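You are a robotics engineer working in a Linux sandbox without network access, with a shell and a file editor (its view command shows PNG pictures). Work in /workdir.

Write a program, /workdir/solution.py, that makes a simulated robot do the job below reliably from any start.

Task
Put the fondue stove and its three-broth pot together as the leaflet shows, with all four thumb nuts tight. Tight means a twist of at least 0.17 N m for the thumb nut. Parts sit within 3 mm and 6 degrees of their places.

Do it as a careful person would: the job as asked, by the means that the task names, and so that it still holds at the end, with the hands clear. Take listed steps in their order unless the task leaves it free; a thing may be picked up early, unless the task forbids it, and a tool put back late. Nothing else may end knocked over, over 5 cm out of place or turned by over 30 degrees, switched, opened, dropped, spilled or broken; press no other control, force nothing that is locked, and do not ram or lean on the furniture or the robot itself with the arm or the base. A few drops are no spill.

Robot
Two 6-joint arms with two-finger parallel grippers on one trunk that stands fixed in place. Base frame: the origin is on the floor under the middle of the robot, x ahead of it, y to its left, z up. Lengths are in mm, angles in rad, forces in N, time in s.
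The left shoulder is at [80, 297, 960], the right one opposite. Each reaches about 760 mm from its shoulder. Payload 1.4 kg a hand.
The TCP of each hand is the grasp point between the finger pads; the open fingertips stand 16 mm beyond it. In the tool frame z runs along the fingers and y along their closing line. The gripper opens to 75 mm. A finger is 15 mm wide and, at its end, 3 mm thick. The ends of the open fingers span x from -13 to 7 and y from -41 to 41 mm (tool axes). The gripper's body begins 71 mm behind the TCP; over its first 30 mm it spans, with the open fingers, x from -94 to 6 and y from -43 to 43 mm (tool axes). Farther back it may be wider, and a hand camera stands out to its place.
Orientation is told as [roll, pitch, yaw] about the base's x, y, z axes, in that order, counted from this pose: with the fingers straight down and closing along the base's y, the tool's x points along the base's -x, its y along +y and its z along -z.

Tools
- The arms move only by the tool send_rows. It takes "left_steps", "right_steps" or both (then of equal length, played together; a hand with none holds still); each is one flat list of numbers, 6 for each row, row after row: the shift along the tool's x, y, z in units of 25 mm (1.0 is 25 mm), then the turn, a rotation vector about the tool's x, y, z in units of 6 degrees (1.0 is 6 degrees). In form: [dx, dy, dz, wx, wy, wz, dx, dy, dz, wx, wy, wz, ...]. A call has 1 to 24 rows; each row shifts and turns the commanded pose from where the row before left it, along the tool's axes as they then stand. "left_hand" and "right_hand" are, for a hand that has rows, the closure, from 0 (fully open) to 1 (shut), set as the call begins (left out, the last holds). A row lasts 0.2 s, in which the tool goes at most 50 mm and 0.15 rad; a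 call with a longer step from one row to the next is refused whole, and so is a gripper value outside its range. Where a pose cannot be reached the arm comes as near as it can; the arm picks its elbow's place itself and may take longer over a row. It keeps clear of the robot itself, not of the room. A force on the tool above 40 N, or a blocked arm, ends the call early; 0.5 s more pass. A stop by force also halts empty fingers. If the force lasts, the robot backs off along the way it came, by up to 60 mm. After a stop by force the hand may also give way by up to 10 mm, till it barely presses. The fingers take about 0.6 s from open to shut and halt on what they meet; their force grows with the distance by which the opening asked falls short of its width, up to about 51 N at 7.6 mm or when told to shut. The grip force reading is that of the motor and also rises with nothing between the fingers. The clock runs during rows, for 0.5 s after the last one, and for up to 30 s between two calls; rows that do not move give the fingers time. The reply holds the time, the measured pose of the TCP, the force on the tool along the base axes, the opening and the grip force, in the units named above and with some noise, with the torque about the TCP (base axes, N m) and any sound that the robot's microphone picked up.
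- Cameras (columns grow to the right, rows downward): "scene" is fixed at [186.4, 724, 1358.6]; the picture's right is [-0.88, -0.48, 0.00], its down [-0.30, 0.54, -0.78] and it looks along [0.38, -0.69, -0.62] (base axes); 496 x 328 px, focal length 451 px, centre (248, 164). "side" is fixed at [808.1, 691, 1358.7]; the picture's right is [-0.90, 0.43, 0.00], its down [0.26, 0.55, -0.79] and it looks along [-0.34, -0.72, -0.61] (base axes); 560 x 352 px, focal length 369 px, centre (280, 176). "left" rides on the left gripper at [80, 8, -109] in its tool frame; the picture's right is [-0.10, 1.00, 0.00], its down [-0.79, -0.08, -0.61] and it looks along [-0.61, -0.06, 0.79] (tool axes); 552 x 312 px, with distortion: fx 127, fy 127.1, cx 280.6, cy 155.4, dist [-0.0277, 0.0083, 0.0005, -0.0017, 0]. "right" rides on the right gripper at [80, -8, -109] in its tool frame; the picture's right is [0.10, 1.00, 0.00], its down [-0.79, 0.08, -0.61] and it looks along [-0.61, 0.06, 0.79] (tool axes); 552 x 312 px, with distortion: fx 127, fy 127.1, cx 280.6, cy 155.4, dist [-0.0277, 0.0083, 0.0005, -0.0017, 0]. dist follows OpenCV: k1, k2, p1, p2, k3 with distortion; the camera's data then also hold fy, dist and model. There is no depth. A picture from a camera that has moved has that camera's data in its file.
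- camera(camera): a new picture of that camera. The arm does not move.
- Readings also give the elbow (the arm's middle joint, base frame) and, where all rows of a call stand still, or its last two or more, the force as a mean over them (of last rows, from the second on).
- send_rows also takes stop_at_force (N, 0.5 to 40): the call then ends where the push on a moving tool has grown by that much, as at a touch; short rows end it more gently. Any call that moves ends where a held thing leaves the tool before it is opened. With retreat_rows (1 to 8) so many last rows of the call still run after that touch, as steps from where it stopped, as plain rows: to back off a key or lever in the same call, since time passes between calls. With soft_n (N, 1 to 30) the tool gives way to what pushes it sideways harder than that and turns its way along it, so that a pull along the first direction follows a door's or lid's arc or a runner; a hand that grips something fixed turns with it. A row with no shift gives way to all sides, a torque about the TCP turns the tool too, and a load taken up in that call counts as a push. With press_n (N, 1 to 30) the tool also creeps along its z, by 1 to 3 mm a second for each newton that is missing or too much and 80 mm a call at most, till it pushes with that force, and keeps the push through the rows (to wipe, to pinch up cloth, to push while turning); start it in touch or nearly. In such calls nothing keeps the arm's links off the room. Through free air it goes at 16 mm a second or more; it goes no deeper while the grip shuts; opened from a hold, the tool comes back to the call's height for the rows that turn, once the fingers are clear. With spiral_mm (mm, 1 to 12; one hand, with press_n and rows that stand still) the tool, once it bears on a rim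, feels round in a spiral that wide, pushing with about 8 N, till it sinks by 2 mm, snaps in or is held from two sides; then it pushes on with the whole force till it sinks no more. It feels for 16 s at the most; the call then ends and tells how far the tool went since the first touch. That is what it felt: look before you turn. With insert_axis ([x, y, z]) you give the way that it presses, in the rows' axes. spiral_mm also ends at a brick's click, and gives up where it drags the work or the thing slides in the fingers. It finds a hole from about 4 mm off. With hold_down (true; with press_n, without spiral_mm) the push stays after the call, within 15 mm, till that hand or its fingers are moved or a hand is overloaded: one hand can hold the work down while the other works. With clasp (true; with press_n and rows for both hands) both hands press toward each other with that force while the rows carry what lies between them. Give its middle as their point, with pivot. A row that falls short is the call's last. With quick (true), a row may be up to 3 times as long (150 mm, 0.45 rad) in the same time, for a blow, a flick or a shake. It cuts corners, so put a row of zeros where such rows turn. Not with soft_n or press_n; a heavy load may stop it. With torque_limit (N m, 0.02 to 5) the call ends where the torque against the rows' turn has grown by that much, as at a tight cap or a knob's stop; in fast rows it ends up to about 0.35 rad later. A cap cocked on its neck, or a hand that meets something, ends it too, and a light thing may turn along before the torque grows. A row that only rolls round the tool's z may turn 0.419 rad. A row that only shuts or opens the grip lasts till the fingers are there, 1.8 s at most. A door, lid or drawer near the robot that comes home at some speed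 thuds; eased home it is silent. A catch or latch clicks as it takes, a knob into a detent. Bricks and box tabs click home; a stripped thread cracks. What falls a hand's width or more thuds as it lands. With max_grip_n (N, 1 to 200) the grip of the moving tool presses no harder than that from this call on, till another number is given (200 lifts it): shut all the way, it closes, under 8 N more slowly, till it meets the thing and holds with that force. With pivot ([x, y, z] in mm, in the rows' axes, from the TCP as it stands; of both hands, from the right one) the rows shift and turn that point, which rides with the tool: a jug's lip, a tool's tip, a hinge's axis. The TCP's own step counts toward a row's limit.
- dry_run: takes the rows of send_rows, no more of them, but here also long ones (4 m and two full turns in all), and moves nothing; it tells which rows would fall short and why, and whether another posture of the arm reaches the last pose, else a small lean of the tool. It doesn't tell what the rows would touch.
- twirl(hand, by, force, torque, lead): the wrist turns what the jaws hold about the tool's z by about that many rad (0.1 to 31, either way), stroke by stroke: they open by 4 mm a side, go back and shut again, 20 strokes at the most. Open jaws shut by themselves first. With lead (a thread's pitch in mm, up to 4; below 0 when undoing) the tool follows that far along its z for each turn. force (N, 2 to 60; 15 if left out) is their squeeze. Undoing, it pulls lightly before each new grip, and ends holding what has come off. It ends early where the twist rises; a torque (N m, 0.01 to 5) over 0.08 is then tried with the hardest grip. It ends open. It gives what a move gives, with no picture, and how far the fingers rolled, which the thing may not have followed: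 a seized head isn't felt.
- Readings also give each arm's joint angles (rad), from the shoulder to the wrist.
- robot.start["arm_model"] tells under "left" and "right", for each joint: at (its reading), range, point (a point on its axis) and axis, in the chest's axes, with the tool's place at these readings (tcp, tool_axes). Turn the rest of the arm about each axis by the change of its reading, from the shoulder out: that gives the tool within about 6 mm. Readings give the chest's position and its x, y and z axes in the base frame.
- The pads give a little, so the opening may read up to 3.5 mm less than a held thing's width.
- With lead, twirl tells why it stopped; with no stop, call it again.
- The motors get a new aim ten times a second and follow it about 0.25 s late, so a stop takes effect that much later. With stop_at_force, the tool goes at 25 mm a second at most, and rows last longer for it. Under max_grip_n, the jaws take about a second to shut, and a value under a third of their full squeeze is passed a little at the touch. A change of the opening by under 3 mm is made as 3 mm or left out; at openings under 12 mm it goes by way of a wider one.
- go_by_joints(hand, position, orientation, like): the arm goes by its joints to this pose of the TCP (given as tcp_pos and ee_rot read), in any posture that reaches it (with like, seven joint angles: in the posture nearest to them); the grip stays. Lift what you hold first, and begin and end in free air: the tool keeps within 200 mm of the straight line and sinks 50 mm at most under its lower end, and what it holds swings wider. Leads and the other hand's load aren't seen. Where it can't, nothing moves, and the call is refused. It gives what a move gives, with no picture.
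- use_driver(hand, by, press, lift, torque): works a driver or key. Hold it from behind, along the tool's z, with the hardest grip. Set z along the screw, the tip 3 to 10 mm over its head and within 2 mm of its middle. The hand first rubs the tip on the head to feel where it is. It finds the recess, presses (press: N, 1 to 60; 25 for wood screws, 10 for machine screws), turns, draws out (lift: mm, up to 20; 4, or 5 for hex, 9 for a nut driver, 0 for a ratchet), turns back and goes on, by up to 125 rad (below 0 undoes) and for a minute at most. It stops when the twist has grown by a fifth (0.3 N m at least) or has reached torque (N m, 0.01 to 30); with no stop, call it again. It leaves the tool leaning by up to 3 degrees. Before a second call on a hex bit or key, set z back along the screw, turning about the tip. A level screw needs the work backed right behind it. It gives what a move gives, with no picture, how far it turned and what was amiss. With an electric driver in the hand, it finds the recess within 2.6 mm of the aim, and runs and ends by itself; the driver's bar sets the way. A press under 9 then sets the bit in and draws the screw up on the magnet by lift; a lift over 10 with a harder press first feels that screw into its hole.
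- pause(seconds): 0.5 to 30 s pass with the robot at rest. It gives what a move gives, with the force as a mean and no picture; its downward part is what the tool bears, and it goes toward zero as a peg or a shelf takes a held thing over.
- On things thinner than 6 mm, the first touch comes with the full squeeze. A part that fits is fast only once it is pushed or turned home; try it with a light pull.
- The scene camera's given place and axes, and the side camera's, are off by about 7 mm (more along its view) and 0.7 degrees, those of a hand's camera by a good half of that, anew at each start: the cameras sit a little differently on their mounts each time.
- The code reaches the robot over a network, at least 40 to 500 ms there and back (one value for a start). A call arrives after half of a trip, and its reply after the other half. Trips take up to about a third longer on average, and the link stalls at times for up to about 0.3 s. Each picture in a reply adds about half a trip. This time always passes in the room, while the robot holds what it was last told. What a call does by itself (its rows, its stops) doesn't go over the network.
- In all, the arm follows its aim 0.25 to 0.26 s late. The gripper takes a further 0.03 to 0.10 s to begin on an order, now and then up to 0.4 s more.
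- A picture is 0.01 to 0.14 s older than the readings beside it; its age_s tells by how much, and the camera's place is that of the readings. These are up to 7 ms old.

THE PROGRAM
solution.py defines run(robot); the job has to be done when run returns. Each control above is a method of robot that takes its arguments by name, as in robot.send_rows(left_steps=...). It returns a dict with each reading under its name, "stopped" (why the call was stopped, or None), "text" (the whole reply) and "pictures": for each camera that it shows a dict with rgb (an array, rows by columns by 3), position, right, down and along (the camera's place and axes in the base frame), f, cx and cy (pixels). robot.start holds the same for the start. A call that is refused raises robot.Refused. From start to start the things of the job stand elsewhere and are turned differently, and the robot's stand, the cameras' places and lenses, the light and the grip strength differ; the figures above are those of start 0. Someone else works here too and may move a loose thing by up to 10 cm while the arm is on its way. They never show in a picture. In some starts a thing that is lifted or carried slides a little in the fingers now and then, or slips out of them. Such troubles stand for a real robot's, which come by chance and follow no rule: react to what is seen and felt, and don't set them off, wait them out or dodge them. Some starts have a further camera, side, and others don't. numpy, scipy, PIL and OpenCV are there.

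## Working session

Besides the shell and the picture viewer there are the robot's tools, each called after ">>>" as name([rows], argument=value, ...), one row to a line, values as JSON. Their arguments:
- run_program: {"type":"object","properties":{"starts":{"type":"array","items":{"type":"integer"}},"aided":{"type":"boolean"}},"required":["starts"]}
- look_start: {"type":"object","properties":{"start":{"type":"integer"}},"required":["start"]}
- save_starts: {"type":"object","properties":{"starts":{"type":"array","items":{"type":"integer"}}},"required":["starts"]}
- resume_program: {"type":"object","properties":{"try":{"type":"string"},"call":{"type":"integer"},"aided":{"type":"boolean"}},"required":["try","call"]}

Start 0 reads:
t: 0.0
left_tcp_pos: [372.4, 252.8, 960.0]
left_ee_rot: [0.009, -0.009, -0.01]
left_ft_force: [-0.9, 0.1, 0.3]
left_moment: [0.05, 0.0, 0.01]
left_gripper_width: 75.0
left_grasp_force: 0.0
left_joint angles: [0.138, 0.332, 0.0, 1.515, 1.288, 1.58, 0.126]
left_elbow: [165.0, 285.0, 1210.3]
right_tcp_pos: [267.3, -59.6, 994.3]
right_ee_rot: [0.003, -0.005, 0.009]
right_ft_force: [0.0, 1.2, -0.5]
right_moment: [0.01, -0.01, 0.01]
right_gripper_width: 75.0
right_grasp_force: 0.0
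right_joint angles: [0.764, 0.288, 0.0, 1.435, 1.41, 1.573, 0.756]
right_elbow: [128.8, -234.0, 1213.1]
chest position: [0.0, -0.1, 960.1]
chest axes: [[1.0, -0.0002, 0.0], [0.0002, 1.0, 0.0], [0.0, 0.0, 1.0]]
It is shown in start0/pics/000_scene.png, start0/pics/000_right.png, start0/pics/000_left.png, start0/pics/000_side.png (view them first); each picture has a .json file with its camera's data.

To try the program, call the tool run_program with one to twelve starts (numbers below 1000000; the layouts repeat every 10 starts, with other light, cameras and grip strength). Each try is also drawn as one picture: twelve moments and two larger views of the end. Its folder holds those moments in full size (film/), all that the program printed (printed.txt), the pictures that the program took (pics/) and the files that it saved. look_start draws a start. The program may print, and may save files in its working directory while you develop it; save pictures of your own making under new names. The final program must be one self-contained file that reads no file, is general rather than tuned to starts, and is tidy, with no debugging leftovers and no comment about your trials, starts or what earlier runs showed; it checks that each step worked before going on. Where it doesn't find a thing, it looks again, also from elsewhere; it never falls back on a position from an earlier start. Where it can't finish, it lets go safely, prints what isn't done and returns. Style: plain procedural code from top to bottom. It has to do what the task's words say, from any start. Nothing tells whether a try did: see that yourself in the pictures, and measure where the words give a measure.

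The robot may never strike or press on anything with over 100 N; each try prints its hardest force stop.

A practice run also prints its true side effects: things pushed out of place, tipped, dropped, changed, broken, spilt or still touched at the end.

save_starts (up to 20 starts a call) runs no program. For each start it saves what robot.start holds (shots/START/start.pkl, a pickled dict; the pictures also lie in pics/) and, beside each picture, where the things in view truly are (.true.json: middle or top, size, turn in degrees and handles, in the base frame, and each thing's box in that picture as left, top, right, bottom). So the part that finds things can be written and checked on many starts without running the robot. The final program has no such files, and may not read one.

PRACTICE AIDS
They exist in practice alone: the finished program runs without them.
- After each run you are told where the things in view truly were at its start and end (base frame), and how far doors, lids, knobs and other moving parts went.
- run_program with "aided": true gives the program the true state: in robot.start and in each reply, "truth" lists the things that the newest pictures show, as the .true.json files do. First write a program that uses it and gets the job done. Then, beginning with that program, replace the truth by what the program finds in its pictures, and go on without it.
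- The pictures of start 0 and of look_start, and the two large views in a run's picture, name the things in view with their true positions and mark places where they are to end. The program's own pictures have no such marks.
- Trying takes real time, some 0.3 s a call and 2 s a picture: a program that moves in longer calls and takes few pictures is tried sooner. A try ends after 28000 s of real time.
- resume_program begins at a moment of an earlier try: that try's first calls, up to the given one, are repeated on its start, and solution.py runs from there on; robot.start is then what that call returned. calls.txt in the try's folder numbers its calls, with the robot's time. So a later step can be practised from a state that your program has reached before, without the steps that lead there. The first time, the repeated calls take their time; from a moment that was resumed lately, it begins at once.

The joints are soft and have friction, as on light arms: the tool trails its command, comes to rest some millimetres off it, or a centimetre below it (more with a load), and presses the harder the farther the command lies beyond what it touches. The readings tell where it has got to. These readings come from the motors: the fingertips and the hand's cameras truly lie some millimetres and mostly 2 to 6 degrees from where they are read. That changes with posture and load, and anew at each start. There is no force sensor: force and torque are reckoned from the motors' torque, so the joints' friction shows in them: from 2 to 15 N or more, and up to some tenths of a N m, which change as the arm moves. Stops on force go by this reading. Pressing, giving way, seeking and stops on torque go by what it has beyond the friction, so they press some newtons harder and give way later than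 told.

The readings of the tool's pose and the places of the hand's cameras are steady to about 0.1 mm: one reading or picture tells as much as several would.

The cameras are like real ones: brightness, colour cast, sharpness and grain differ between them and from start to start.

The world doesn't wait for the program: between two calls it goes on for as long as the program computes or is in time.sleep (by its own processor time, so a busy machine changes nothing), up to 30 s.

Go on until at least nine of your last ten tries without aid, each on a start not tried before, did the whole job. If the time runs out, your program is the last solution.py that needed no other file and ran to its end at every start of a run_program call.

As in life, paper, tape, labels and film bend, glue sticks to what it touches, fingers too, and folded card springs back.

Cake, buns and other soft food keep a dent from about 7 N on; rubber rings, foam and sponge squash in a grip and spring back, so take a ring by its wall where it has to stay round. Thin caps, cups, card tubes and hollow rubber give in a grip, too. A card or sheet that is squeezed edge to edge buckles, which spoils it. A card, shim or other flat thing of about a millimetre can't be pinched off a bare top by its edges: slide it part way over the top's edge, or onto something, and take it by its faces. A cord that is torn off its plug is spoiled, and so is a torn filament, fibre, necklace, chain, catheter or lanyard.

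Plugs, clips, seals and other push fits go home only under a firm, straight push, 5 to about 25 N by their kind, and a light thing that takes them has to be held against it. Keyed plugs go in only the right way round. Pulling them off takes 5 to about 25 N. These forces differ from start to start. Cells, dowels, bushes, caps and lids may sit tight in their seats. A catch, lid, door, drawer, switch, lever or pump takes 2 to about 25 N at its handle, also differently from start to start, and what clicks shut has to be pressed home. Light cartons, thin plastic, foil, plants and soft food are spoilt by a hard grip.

```bash
cd /workdir; ls -laR . | head -60; cat start0/pics/*.json; nproc; free -g; python3 -V
```

```text
.:
total 16
drwxr-xr-x  4 agent agent 4096 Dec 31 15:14 .
drwxr-xr-x 22 root  root  4096 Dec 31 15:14 ..
drwxr-xr-x  2 agent agent 4096 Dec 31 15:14 pics
drwxr-xr-x  3 agent agent 4096 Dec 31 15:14 start0

./pics:
total 8
drwxr-xr-x 2 agent agent 4096 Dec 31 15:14 .
drwxr-xr-x 4 agent agent 4096 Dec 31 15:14 ..

./start0:
total 12
drwxr-xr-x 3 agent agent 4096 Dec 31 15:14 .
drwxr-xr-x 4 agent agent 4096 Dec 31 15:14 ..
drwxr-xr-x 2 agent agent 4096 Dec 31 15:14 pics

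./start0/pics:
total 1104
drwxr-xr-x 2 agent agent   4096 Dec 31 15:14 .
drwxr-xr-x 3 agent agent   4096 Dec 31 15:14 ..
-rw-r--r-- 1 agent agent    275 Jan  1  1970 000_left.json
-rw-r--r-- 1 agent agent 255923 Jan  1  1970 000_left.png
-rw-r--r-- 1 agent agent    273 Jan  1  1970 000_right.json
-rw-r--r-- 1 agent agent 274491 Jan  1  1970 000_right.png
-rw-r--r-- 1 agent agent    194 Jan  1  1970 000_scene.json
-rw-r--r-- 1 agent agent 267491 Jan  1  1970 000_scene.png
-rw-r--r-- 1 agent agent    196 Jan  1  1970 000_side.json
-rw-r--r-- 1 agent agent 296639 Jan  1  1970 000_side.png
{"position": [291.3, 260.6, 1068.7], "right": [0.1091, 0.994, 0.0104], "down": [0.7809, -0.0922, 0.6178], "along": [0.6151, -0.0592, -0.7862], "f": 127.0, "cx": 280.6, "cy": 155.4, "fy": 127.1, "dist": [-0.0277, 0.0083, 0.0005, -0.0017, 0], "model": "radial", "age_s": 0.107}{"position": [186.2, -68.2, 1102.0], "right": [-0.1052, 0.9945, 0.0048], "down": [0.7829, 0.0799, 0.617], "along": [0.6131, 0.0687, -0.787], "f": 127.0, "cx": 280.6, "cy": 155.4, "fy": 127.1, "dist": [-0.0277, 0.0083, 0.0005, -0.0017, 0], "model": "radial", "age_s": 0.097}{"position": [186.4, 724.0, 1358.6], "right": [-0.8751, -0.4839, 0.0], "down": [-0.301, 0.5444, -0.783], "along": [0.3789, -0.6852, -0.622], "f": 450.6, "cx": 248.0, "cy": 164.0, "age_s": 0.088}{"position": [808.1, 691.0, 1358.7], "right": [-0.9035, 0.4287, 0.0], "down": [0.2616, 0.5513, -0.7922], "along": [-0.3396, -0.7157, -0.6102], "f": 369.4, "cx": 280.0, "cy": 176.0, "age_s": 0.089}2
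               total        used        free      shared  buff/cache   available
Mem:               3           0           3           0           0           3
Swap:              0           0           0
Python 3.13.15
```

View /workdir/start0/pics/000_scene.png

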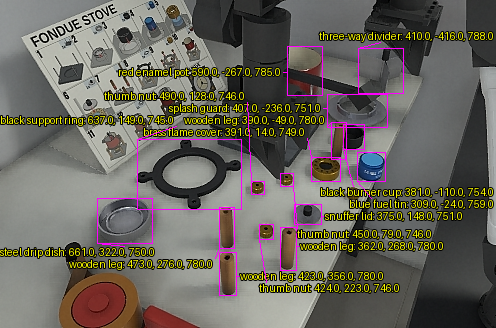

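View /workdir/start0/pics/000_side.png

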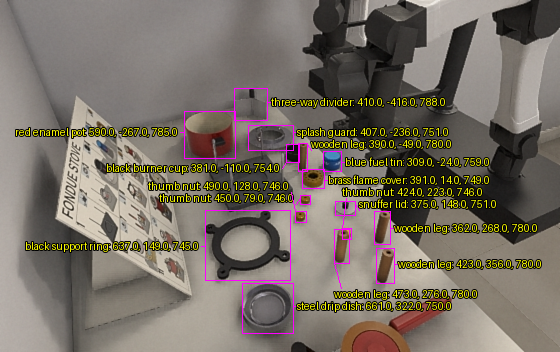

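View /workdir/start0/pics/000_left.png

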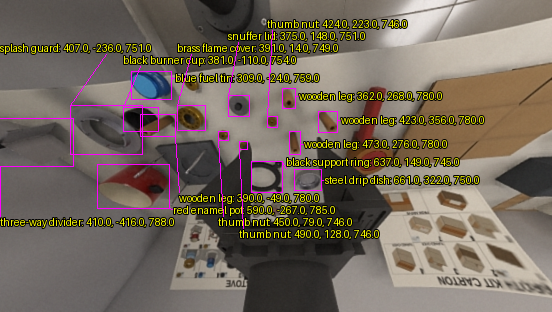

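View /workdir/start0/pics/000_right.png

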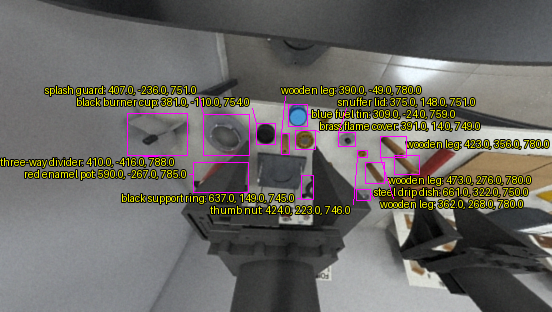

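>>> save_starts(starts=[0,1,2,3,4,5,6,7,8,9,10,11,12,13,14,15,16,17,18,19])

```text
shots/0: start.pkl, pics/000_scene.true.json, pics/000_right.true.json, pics/000_left.true.json, pics/000_side.true.json
shots/1: start.pkl, pics/000_scene.true.json, pics/000_right.true.json, pics/000_left.true.json, pics/000_side.true.json
shots/2: start.pkl, pics/000_scene.true.json, pics/000_right.true.json, pics/000_left.true.json, pics/000_side.true.json
shots/3: start.pkl, pics/000_scene.true.json, pics/000_right.true.json, pics/000_left.true.json, pics/000_side.true.json
shots/4: start.pkl, pics/000_scene.true.json, pics/000_right.true.json, pics/000_left.true.json, pics/000_side.true.json
shots/5: start.pkl, pics/000_scene.true.json, pics/000_right.true.json, pics/000_left.true.json, pics/000_side.true.json
shots/6: start.pkl, pics/000_scene.true.json, pics/000_right.true.json, pics/000_left.true.json, pics/000_side.true.json
shots/7: start.pkl, pics/000_scene.true.json, pics/000_right.true.json, pics/000_left.true.json, pics/000_side.true.json
shots/8: start.pkl, pics/000_scene.true.json, pics/000_right.true.json, pics/000_left.true.json, pics/000_side.true.json
shots/9: start.pkl, pics/000_scene.true.json, pics/000_right.true.json, pics/000_left.true.json, pics/000_side.true.json
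shots/10: start.pkl, pics/000_scene.true.json, pics/000_right.true.json, pics/000_left.true.json, pics/000_side.true.json
shots/11: start.pkl, pics/000_scene.true.json, pics/000_right.true.json, pics/000_left.true.json, pics/000_side.true.json
shots/12: start.pkl, pics/000_scene.true.json, pics/000_right.true.json, pics/000_left.true.json, pics/000_side.true.json
shots/13: start.pkl, pics/000_scene.true.json, pics/000_right.true.json, pics/000_left.true.json, pics/000_side.true.json
shots/14: start.pkl, pics/000_scene.true.json, pics/000_right.true.json, pics/000_left.true.json, pics/000_side.true.json
shots/15: start.pkl, pics/000_scene.true.json, pics/000_right.true.json, pics/000_left.true.json, pics/000_side.true.json
shots/16: start.pkl, pics/000_scene.true.json, pics/000_right.true.json, pics/000_left.true.json, pics/000_side.true.json
shots/17: start.pkl, pics/000_scene.true.json, pics/000_right.true.json, pics/000_left.true.json, pics/000_side.true.json
shots/18: start.pkl, pics/000_scene.true.json, pics/000_right.true.json, pics/000_left.true.json, pics/000_side.true.json
shots/19: start.pkl, pics/000_scene.true.json, pics/000_right.true.json, pics/000_left.true.json, pics/000_side.true.json
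```

```bash
cd /workdir; ls -R shots/0; cat shots/0/pics/000_scene.true.json; echo; python3 -c "
import pickle,numpy as np
s=pickle.load(open('shots/0/start.pkl','rb'))
for k,v in s.items():
    if k=='pictures':
        for c,p in v.items():
            print(c,{kk:(vv.shape if hasattr(vv,'shape') and vv.size>20 else vv) for kk,vv in p.items()})
    else: print(k,repr(v))
"
```

```text
shots/0:
pics
start.pkl

shots/0/pics:
000_left.json
000_left.png
000_left.true.json
000_right.json
000_right.png
000_right.true.json
000_scene.json
000_scene.png
000_scene.true.json
000_side.json
000_side.png
000_side.true.json
{"time_s": 0.0, "things": [{"name": "steel drip dish", "centre": [661.0, 322.0, 750.0], "size": [94.0, 94.0, 20.0], "yaw": 44.0, "tilt": 0, "foot_top_z": [740.0, 760.0], "box": [97, 198, 152, 243]}, {"name": "black burner cup", "centre": [381.0, -110.0, 754.0], "size": [58.0, 58.0, 28.0], "yaw": -90.0, "tilt": 0, "foot_top_z": [740.0, 768.0], "box": [343, 124, 364, 149]}, {"name": "blue fuel tin", "centre": [309.0, -24.0, 759.0], "size": [50.0, 50.0, 38.0], "yaw": 147.0, "tilt": 0, "foot_top_z": [740.0, 778.0], "box": [357, 152, 385, 181]}, {"name": "brass flame cover", "centre": [391.0, 14.0, 749.0], "size": [58.0, 58.0, 19.0], "yaw": -92.0, "tilt": 0, "foot_top_z": [740.0, 759.0], "box": [311, 157, 340, 181]}, {"name": "snuffer lid", "centre": [375.0, 148.0, 751.0], "size": [50.0, 50.0, 22.0], "yaw": -119.0, "tilt": 0, "foot_top_z": [740.0, 762.0], "box": [294, 204, 321, 224]}, {"name": "wooden leg", "centre": [473.0, 276.0, 780.0], "size": [22.0, 22.0, 80.0], "yaw": 106.0, "tilt": 0, "foot_top_z": [740.0, 820.0], "box": [219, 207, 234, 248]}, {"name": "wooden leg", "centre": [423.0, 356.0, 780.0], "size": [22.0, 22.0, 80.0], "yaw": -14.0, "tilt": 0, "foot_top_z":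 [740.0, 820.0], "box": [219, 252, 236, 295]}, {"name": "wooden leg", "centre": [390.0, -49.0, 780.0], "size": [22.0, 22.0, 80.0], "yaw": -88.0, "tilt": 0, "foot_top_z": [740.0, 820.0], "box": [331, 122, 346, 159]}, {"name": "wooden leg", "centre": [362.0, 268.0, 780.0], "size": [22.0, 22.0, 80.0], "yaw": 123.0, "tilt": 0, "foot_top_z": [740.0, 820.0], "box": [280, 227, 296, 270]}, {"name": "black support ring", "centre": [637.0, 149.0, 745.0], "size": [159.0, 159.0, 10.0], "yaw": 84.0, "tilt": 0, "foot_top_z": [740.0, 750.0], "box": [137, 139, 241, 209]}, {"name": "red enamel pot", "centre": [590.0, -267.0, 785.0], "size": [200.0, 140.0, 90.0], "yaw": -89.0, "tilt": 0, "foot_top_z": [740.0, 830.0], "box": [287, 46, 322, 95]}, {"name": "three-way divider", "centre": [410.0, -416.0, 788.0], "size": [114.0, 99.0, 96.0], "yaw": -95.0, "tilt": 0, "foot_top_z": [740.0, 836.0], "box": [358, 48, 403, 93]}, {"name": "splash guard", "centre": [407.0, -236.0, 751.0], "size": [144.0, 144.0, 23.0], "yaw": -97.0, "tilt": 0, "foot_top_z": [740.0, 763.0], "box": [327, 94, 387, 127]}, {"name": "thumb nut", "centre": [424.0, 223.0, 746.0], "size": [25.0, 25.0, 13.0], "yaw": -33.0, "tilt": 0, "foot_top_z": [740.0, 753.0], "box": [259, 224, 273, 239]}, {"name": "thumb nut", "centre": [450.0, 79.0, 746.0], "size": [25.0, 25.0, 13.0], "yaw": -178.0, "tilt": 0, "foot_top_z": [740.0, 753.0], "box": [280, 173, 293, 186]}, {"name": "thumb nut", "centre": [490.0, 128.0, 746.0], "size": [25.0, 25.0, 13.0], "yaw": 77.0, "tilt": 0, "foot_top_z": [740.0, 753.0], "box": [251, 181, 264, 194]}]}
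stopped None
text 't: 0.0\nleft_tcp_pos: [372.4, 252.8, 960.0]\nleft_ee_rot: [0.009, -0.009, -0.01]\nleft_ft_force: [-0.9, 0.1, 0.3]\nleft_moment: [0.05, 0.0, 0.01]\nleft_gripper_width: 75.0\nleft_grasp_force: 0.0\nleft_joint angles: [0.138, 0.332, 0.0, 1.515, 1.288, 1.58, 0.126]\nleft_elbow: [165.0, 285.0, 1210.3]\nright_tcp_pos: [267.3, -59.6, 994.3]\nright_ee_rot: [0.003, -0.005, 0.009]\nright_ft_force: [0.0, 1.2, -0.5]\nright_moment: [0.01, -0.01, 0.01]\nright_gripper_width: 75.0\nright_grasp_force: 0.0\nright_joint angles: [0.764, 0.288, 0.0, 1.435, 1.41, 1.573, 0.756]\nright_elbow: [128.8, -234.0, 1213.1]\nchest position: [0.0, -0.1, 960.1]\nchest axes: [[1.0, -0.0002, 0.0], [0.0002, 1.0, 0.0], [0.0, 0.0, 1.0]]'
t 0.0
left_tcp_pos [372.4, 252.8, 960.0]
left_ee_rot [0.009, -0.009, -0.01]
left_ft_force [-0.9, 0.1, 0.3]
left_moment [0.05, 0.0, 0.01]
left_gripper_width 75.0
left_grasp_force 0.0
left_joint angles [0.138, 0.332, 0.0, 1.515, 1.288, 1.58, 0.126]
left_elbow [165.0, 285.0, 1210.3]
right_tcp_pos [267.3, -59.6, 994.3]
right_ee_rot [0.003, -0.005, 0.009]
right_ft_force [0.0, 1.2, -0.5]
right_moment [0.01, -0.01, 0.01]
right_gripper_width 75.0
right_grasp_force 0.0
right_joint angles [0.764, 0.288, 0.0, 1.435, 1.41, 1.573, 0.756]
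right_elbow [128.8, -234.0, 1213.1]
chest position [0.0, -0.1, 960.1]
chest axes [[1.0, -0.0002, 0.0], [0.0002, 1.0, 0.0], [0.0, 0.0, 1.0]]
scene {'position': array([ 186.4,  724. , 1358.6]), 'right': array([-0.8751, -0.4839,  0.    ]), 'down': array([-0.301 ,  0.5444, -0.783 ]), 'along': array([ 0.3789, -0.6852, -0.622 ]), 'f': 450.6, 'cx': 248.0, 'cy': 164.0, 'age_s': 0.088, 'rgb': (328, 496, 3)}
right {'position': array([ 186.2,  -68.2, 1102. ]), 'right': array([-0.1052,  0.9945,  0.0048]), 'down': array([0.7829, 0.0799, 0.617 ]), 'along': array([ 0.6131,  0.0687, -0.787 ]), 'f': 127.0, 'cx': 280.6, 'cy': 155.4, 'fy': 127.1, 'dist': array([-0.0277,  0.0083,  0.0005, -0.0017,  0.    ]), 'model': 'radial', 'age_s': 0.097, 'rgb': (312, 552, 3)}
left {'position': array([ 291.3,  260.6, 1068.7]), 'right': array([0.1091, 0.994 , 0.0104]), 'down': array([ 0.7809, -0.0922,  0.6178]), 'along': array([ 0.6151, -0.0592, -0.7862]), 'f': 127.0, 'cx': 280.6, 'cy': 155.4, 'fy': 127.1, 'dist': array([-0.0277,  0.0083,  0.0005, -0.0017,  0.    ]), 'model': 'radial', 'age_s': 0.107, 'rgb': (312, 552, 3)}
side {'position': array([ 808.1,  691. , 1358.7]), 'right': array([-0.9035,  0.4287,  0.    ]), 'down': array([ 0.2616,  0.5513, -0.7922]), 'along': array([-0.3396, -0.7157, -0.6102]), 'f': 369.4, 'cx': 280.0, 'cy': 176.0, 'age_s': 0.089, 'rgb': (352, 560, 3)}
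arm_model {'left': {'at': [0.13718, 0.33091, 0.0, 1.51564, 1.28788, 1.57987, 0.12619], 'range': [[-2.58309, 3.01942], [-1.53589, 2.05949], [0.0, 0.0], [0.03491, 3.05433], [-1.53589, 1.53589], [0.03491, 3.10669], [-2.05949, 2.05949]], 'point': [[60.0, 300.0, -40.9], [79.8, 297.2, 0.0], [79.8, 297.2, 0.0], [164.8, 285.5, 249.7], [414.5, 251.0, 240.7], [454.2, 245.6, 167.0], [415.3, 251.3, 131.4]], 'axis': [[0.0, 0.0, -1.0], [0.1368, 0.9906, 0.0], [0.0, 0.0, 0.0], [0.1368, 0.9906, 0.0], [0.1368, 0.9906, 0.0], [0.9906, -0.1367, 0.0071], [-0.0083, -0.008, 0.9999]], 'slides': [False, False, False, False, False, False, False], 'tcp': [372.4, 252.8, 0.0], 'tool_axes': [[-0.9999, 0.0109, -0.0082], [0.0109, 0.9999, 0.0081], [0.0083, 0.008, -0.9999]]}, 'right': {'at': [0.76428, 0.2885, 0.0, 1.43553, 1.41023, 1.57167, 0.75555], 'range': [[-2.58309, 3.01942], [-1.53589, 2.05949], [0.0, 0.0], [0.03491, 3.05433], [-1.53589, 1.53589], [0.03491, 3.10669], [-2.05949, 2.05949]], 'point': [[60.0, -300.0, -40.9], [74.4, -286.1, 0.0], [74.4, -286.1, 0.0], [128.6, -234.2, 253.1], [310.1, -60.3, 275.0], [339.0, -32.6, 201.3], [310.7, -59.8, 165.7]], 'axis': [[0.0, 0.0, 1.0], [-0.692, 0.7219, 0.0], [0.0, 0.0, 0.0], [-0.692, 0.7219, 0.0], [-0.692, 0.7219, 0.0], [-0.7219, -0.692, -0.0073], [0.0059, 0.0044, -1.0]], 'slides': [False, False, False, False, False, False, False], 'tcp': [267.4, -59.6, 34.4], 'tool_axes': [[-0.9999, -0.0087, -0.0059], [-0.0087, 1.0, 0.0043], [0.0059, 0.0044, -1.0]]}}
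```

```bash
cd /workdir; mkdir -p v; cat > up.py <<'E'
import sys
from PIL import Image
# up.py in out scale [l t r b]
im=Image.open(sys.argv[1]).convert('RGB')
s=float(sys.argv[3])
if len(sys.argv)>4:
    im=im.crop([int(a) for a in sys.argv[4:8]])
im.resize((int(im.width*s),int(im.height*s)),Image.LANCZOS).save(sys.argv[2])
E
python3 up.py shots/0/pics/000_scene.png v/a.png 3
python3 - <<'E'
import json,glob,pickle
from PIL import Image
ims=[Image.open(f'shots/{i}/pics/000_scene.png') for i in range(10)]
print([i.size for i in ims])
W=max(i.width for i in ims);H=max(i.height for i in ims)
M=Image.new('RGB',(W*3,H*4))
for k,i in enumerate(ims): M.paste(i,((k%3)*W,(k//3)*H))
M.save('v/m.png')
for i in range(20):
    s=pickle.load(open(f'shots/{i}/start.pkl','rb'))
    print(i,[k for k in ('scene','side','left','right') if k in s], s['scene']['position'],s['scene']['f'],s['scene']['rgb'].shape,s['left']['f'],s['left']['rgb'].shape,s['chest position'],s['left_tcp_pos'],s['right_tcp_pos'])
E
```

```text
[(496, 328), (496, 328), (496, 328), (496, 328), (496, 328), (496, 328), (496, 328), (496, 328), (496, 328), (496, 328)]Traceback (most recent call last):
  File "<stdin>", line 11, in <module>
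KeyError: 'scene'
```

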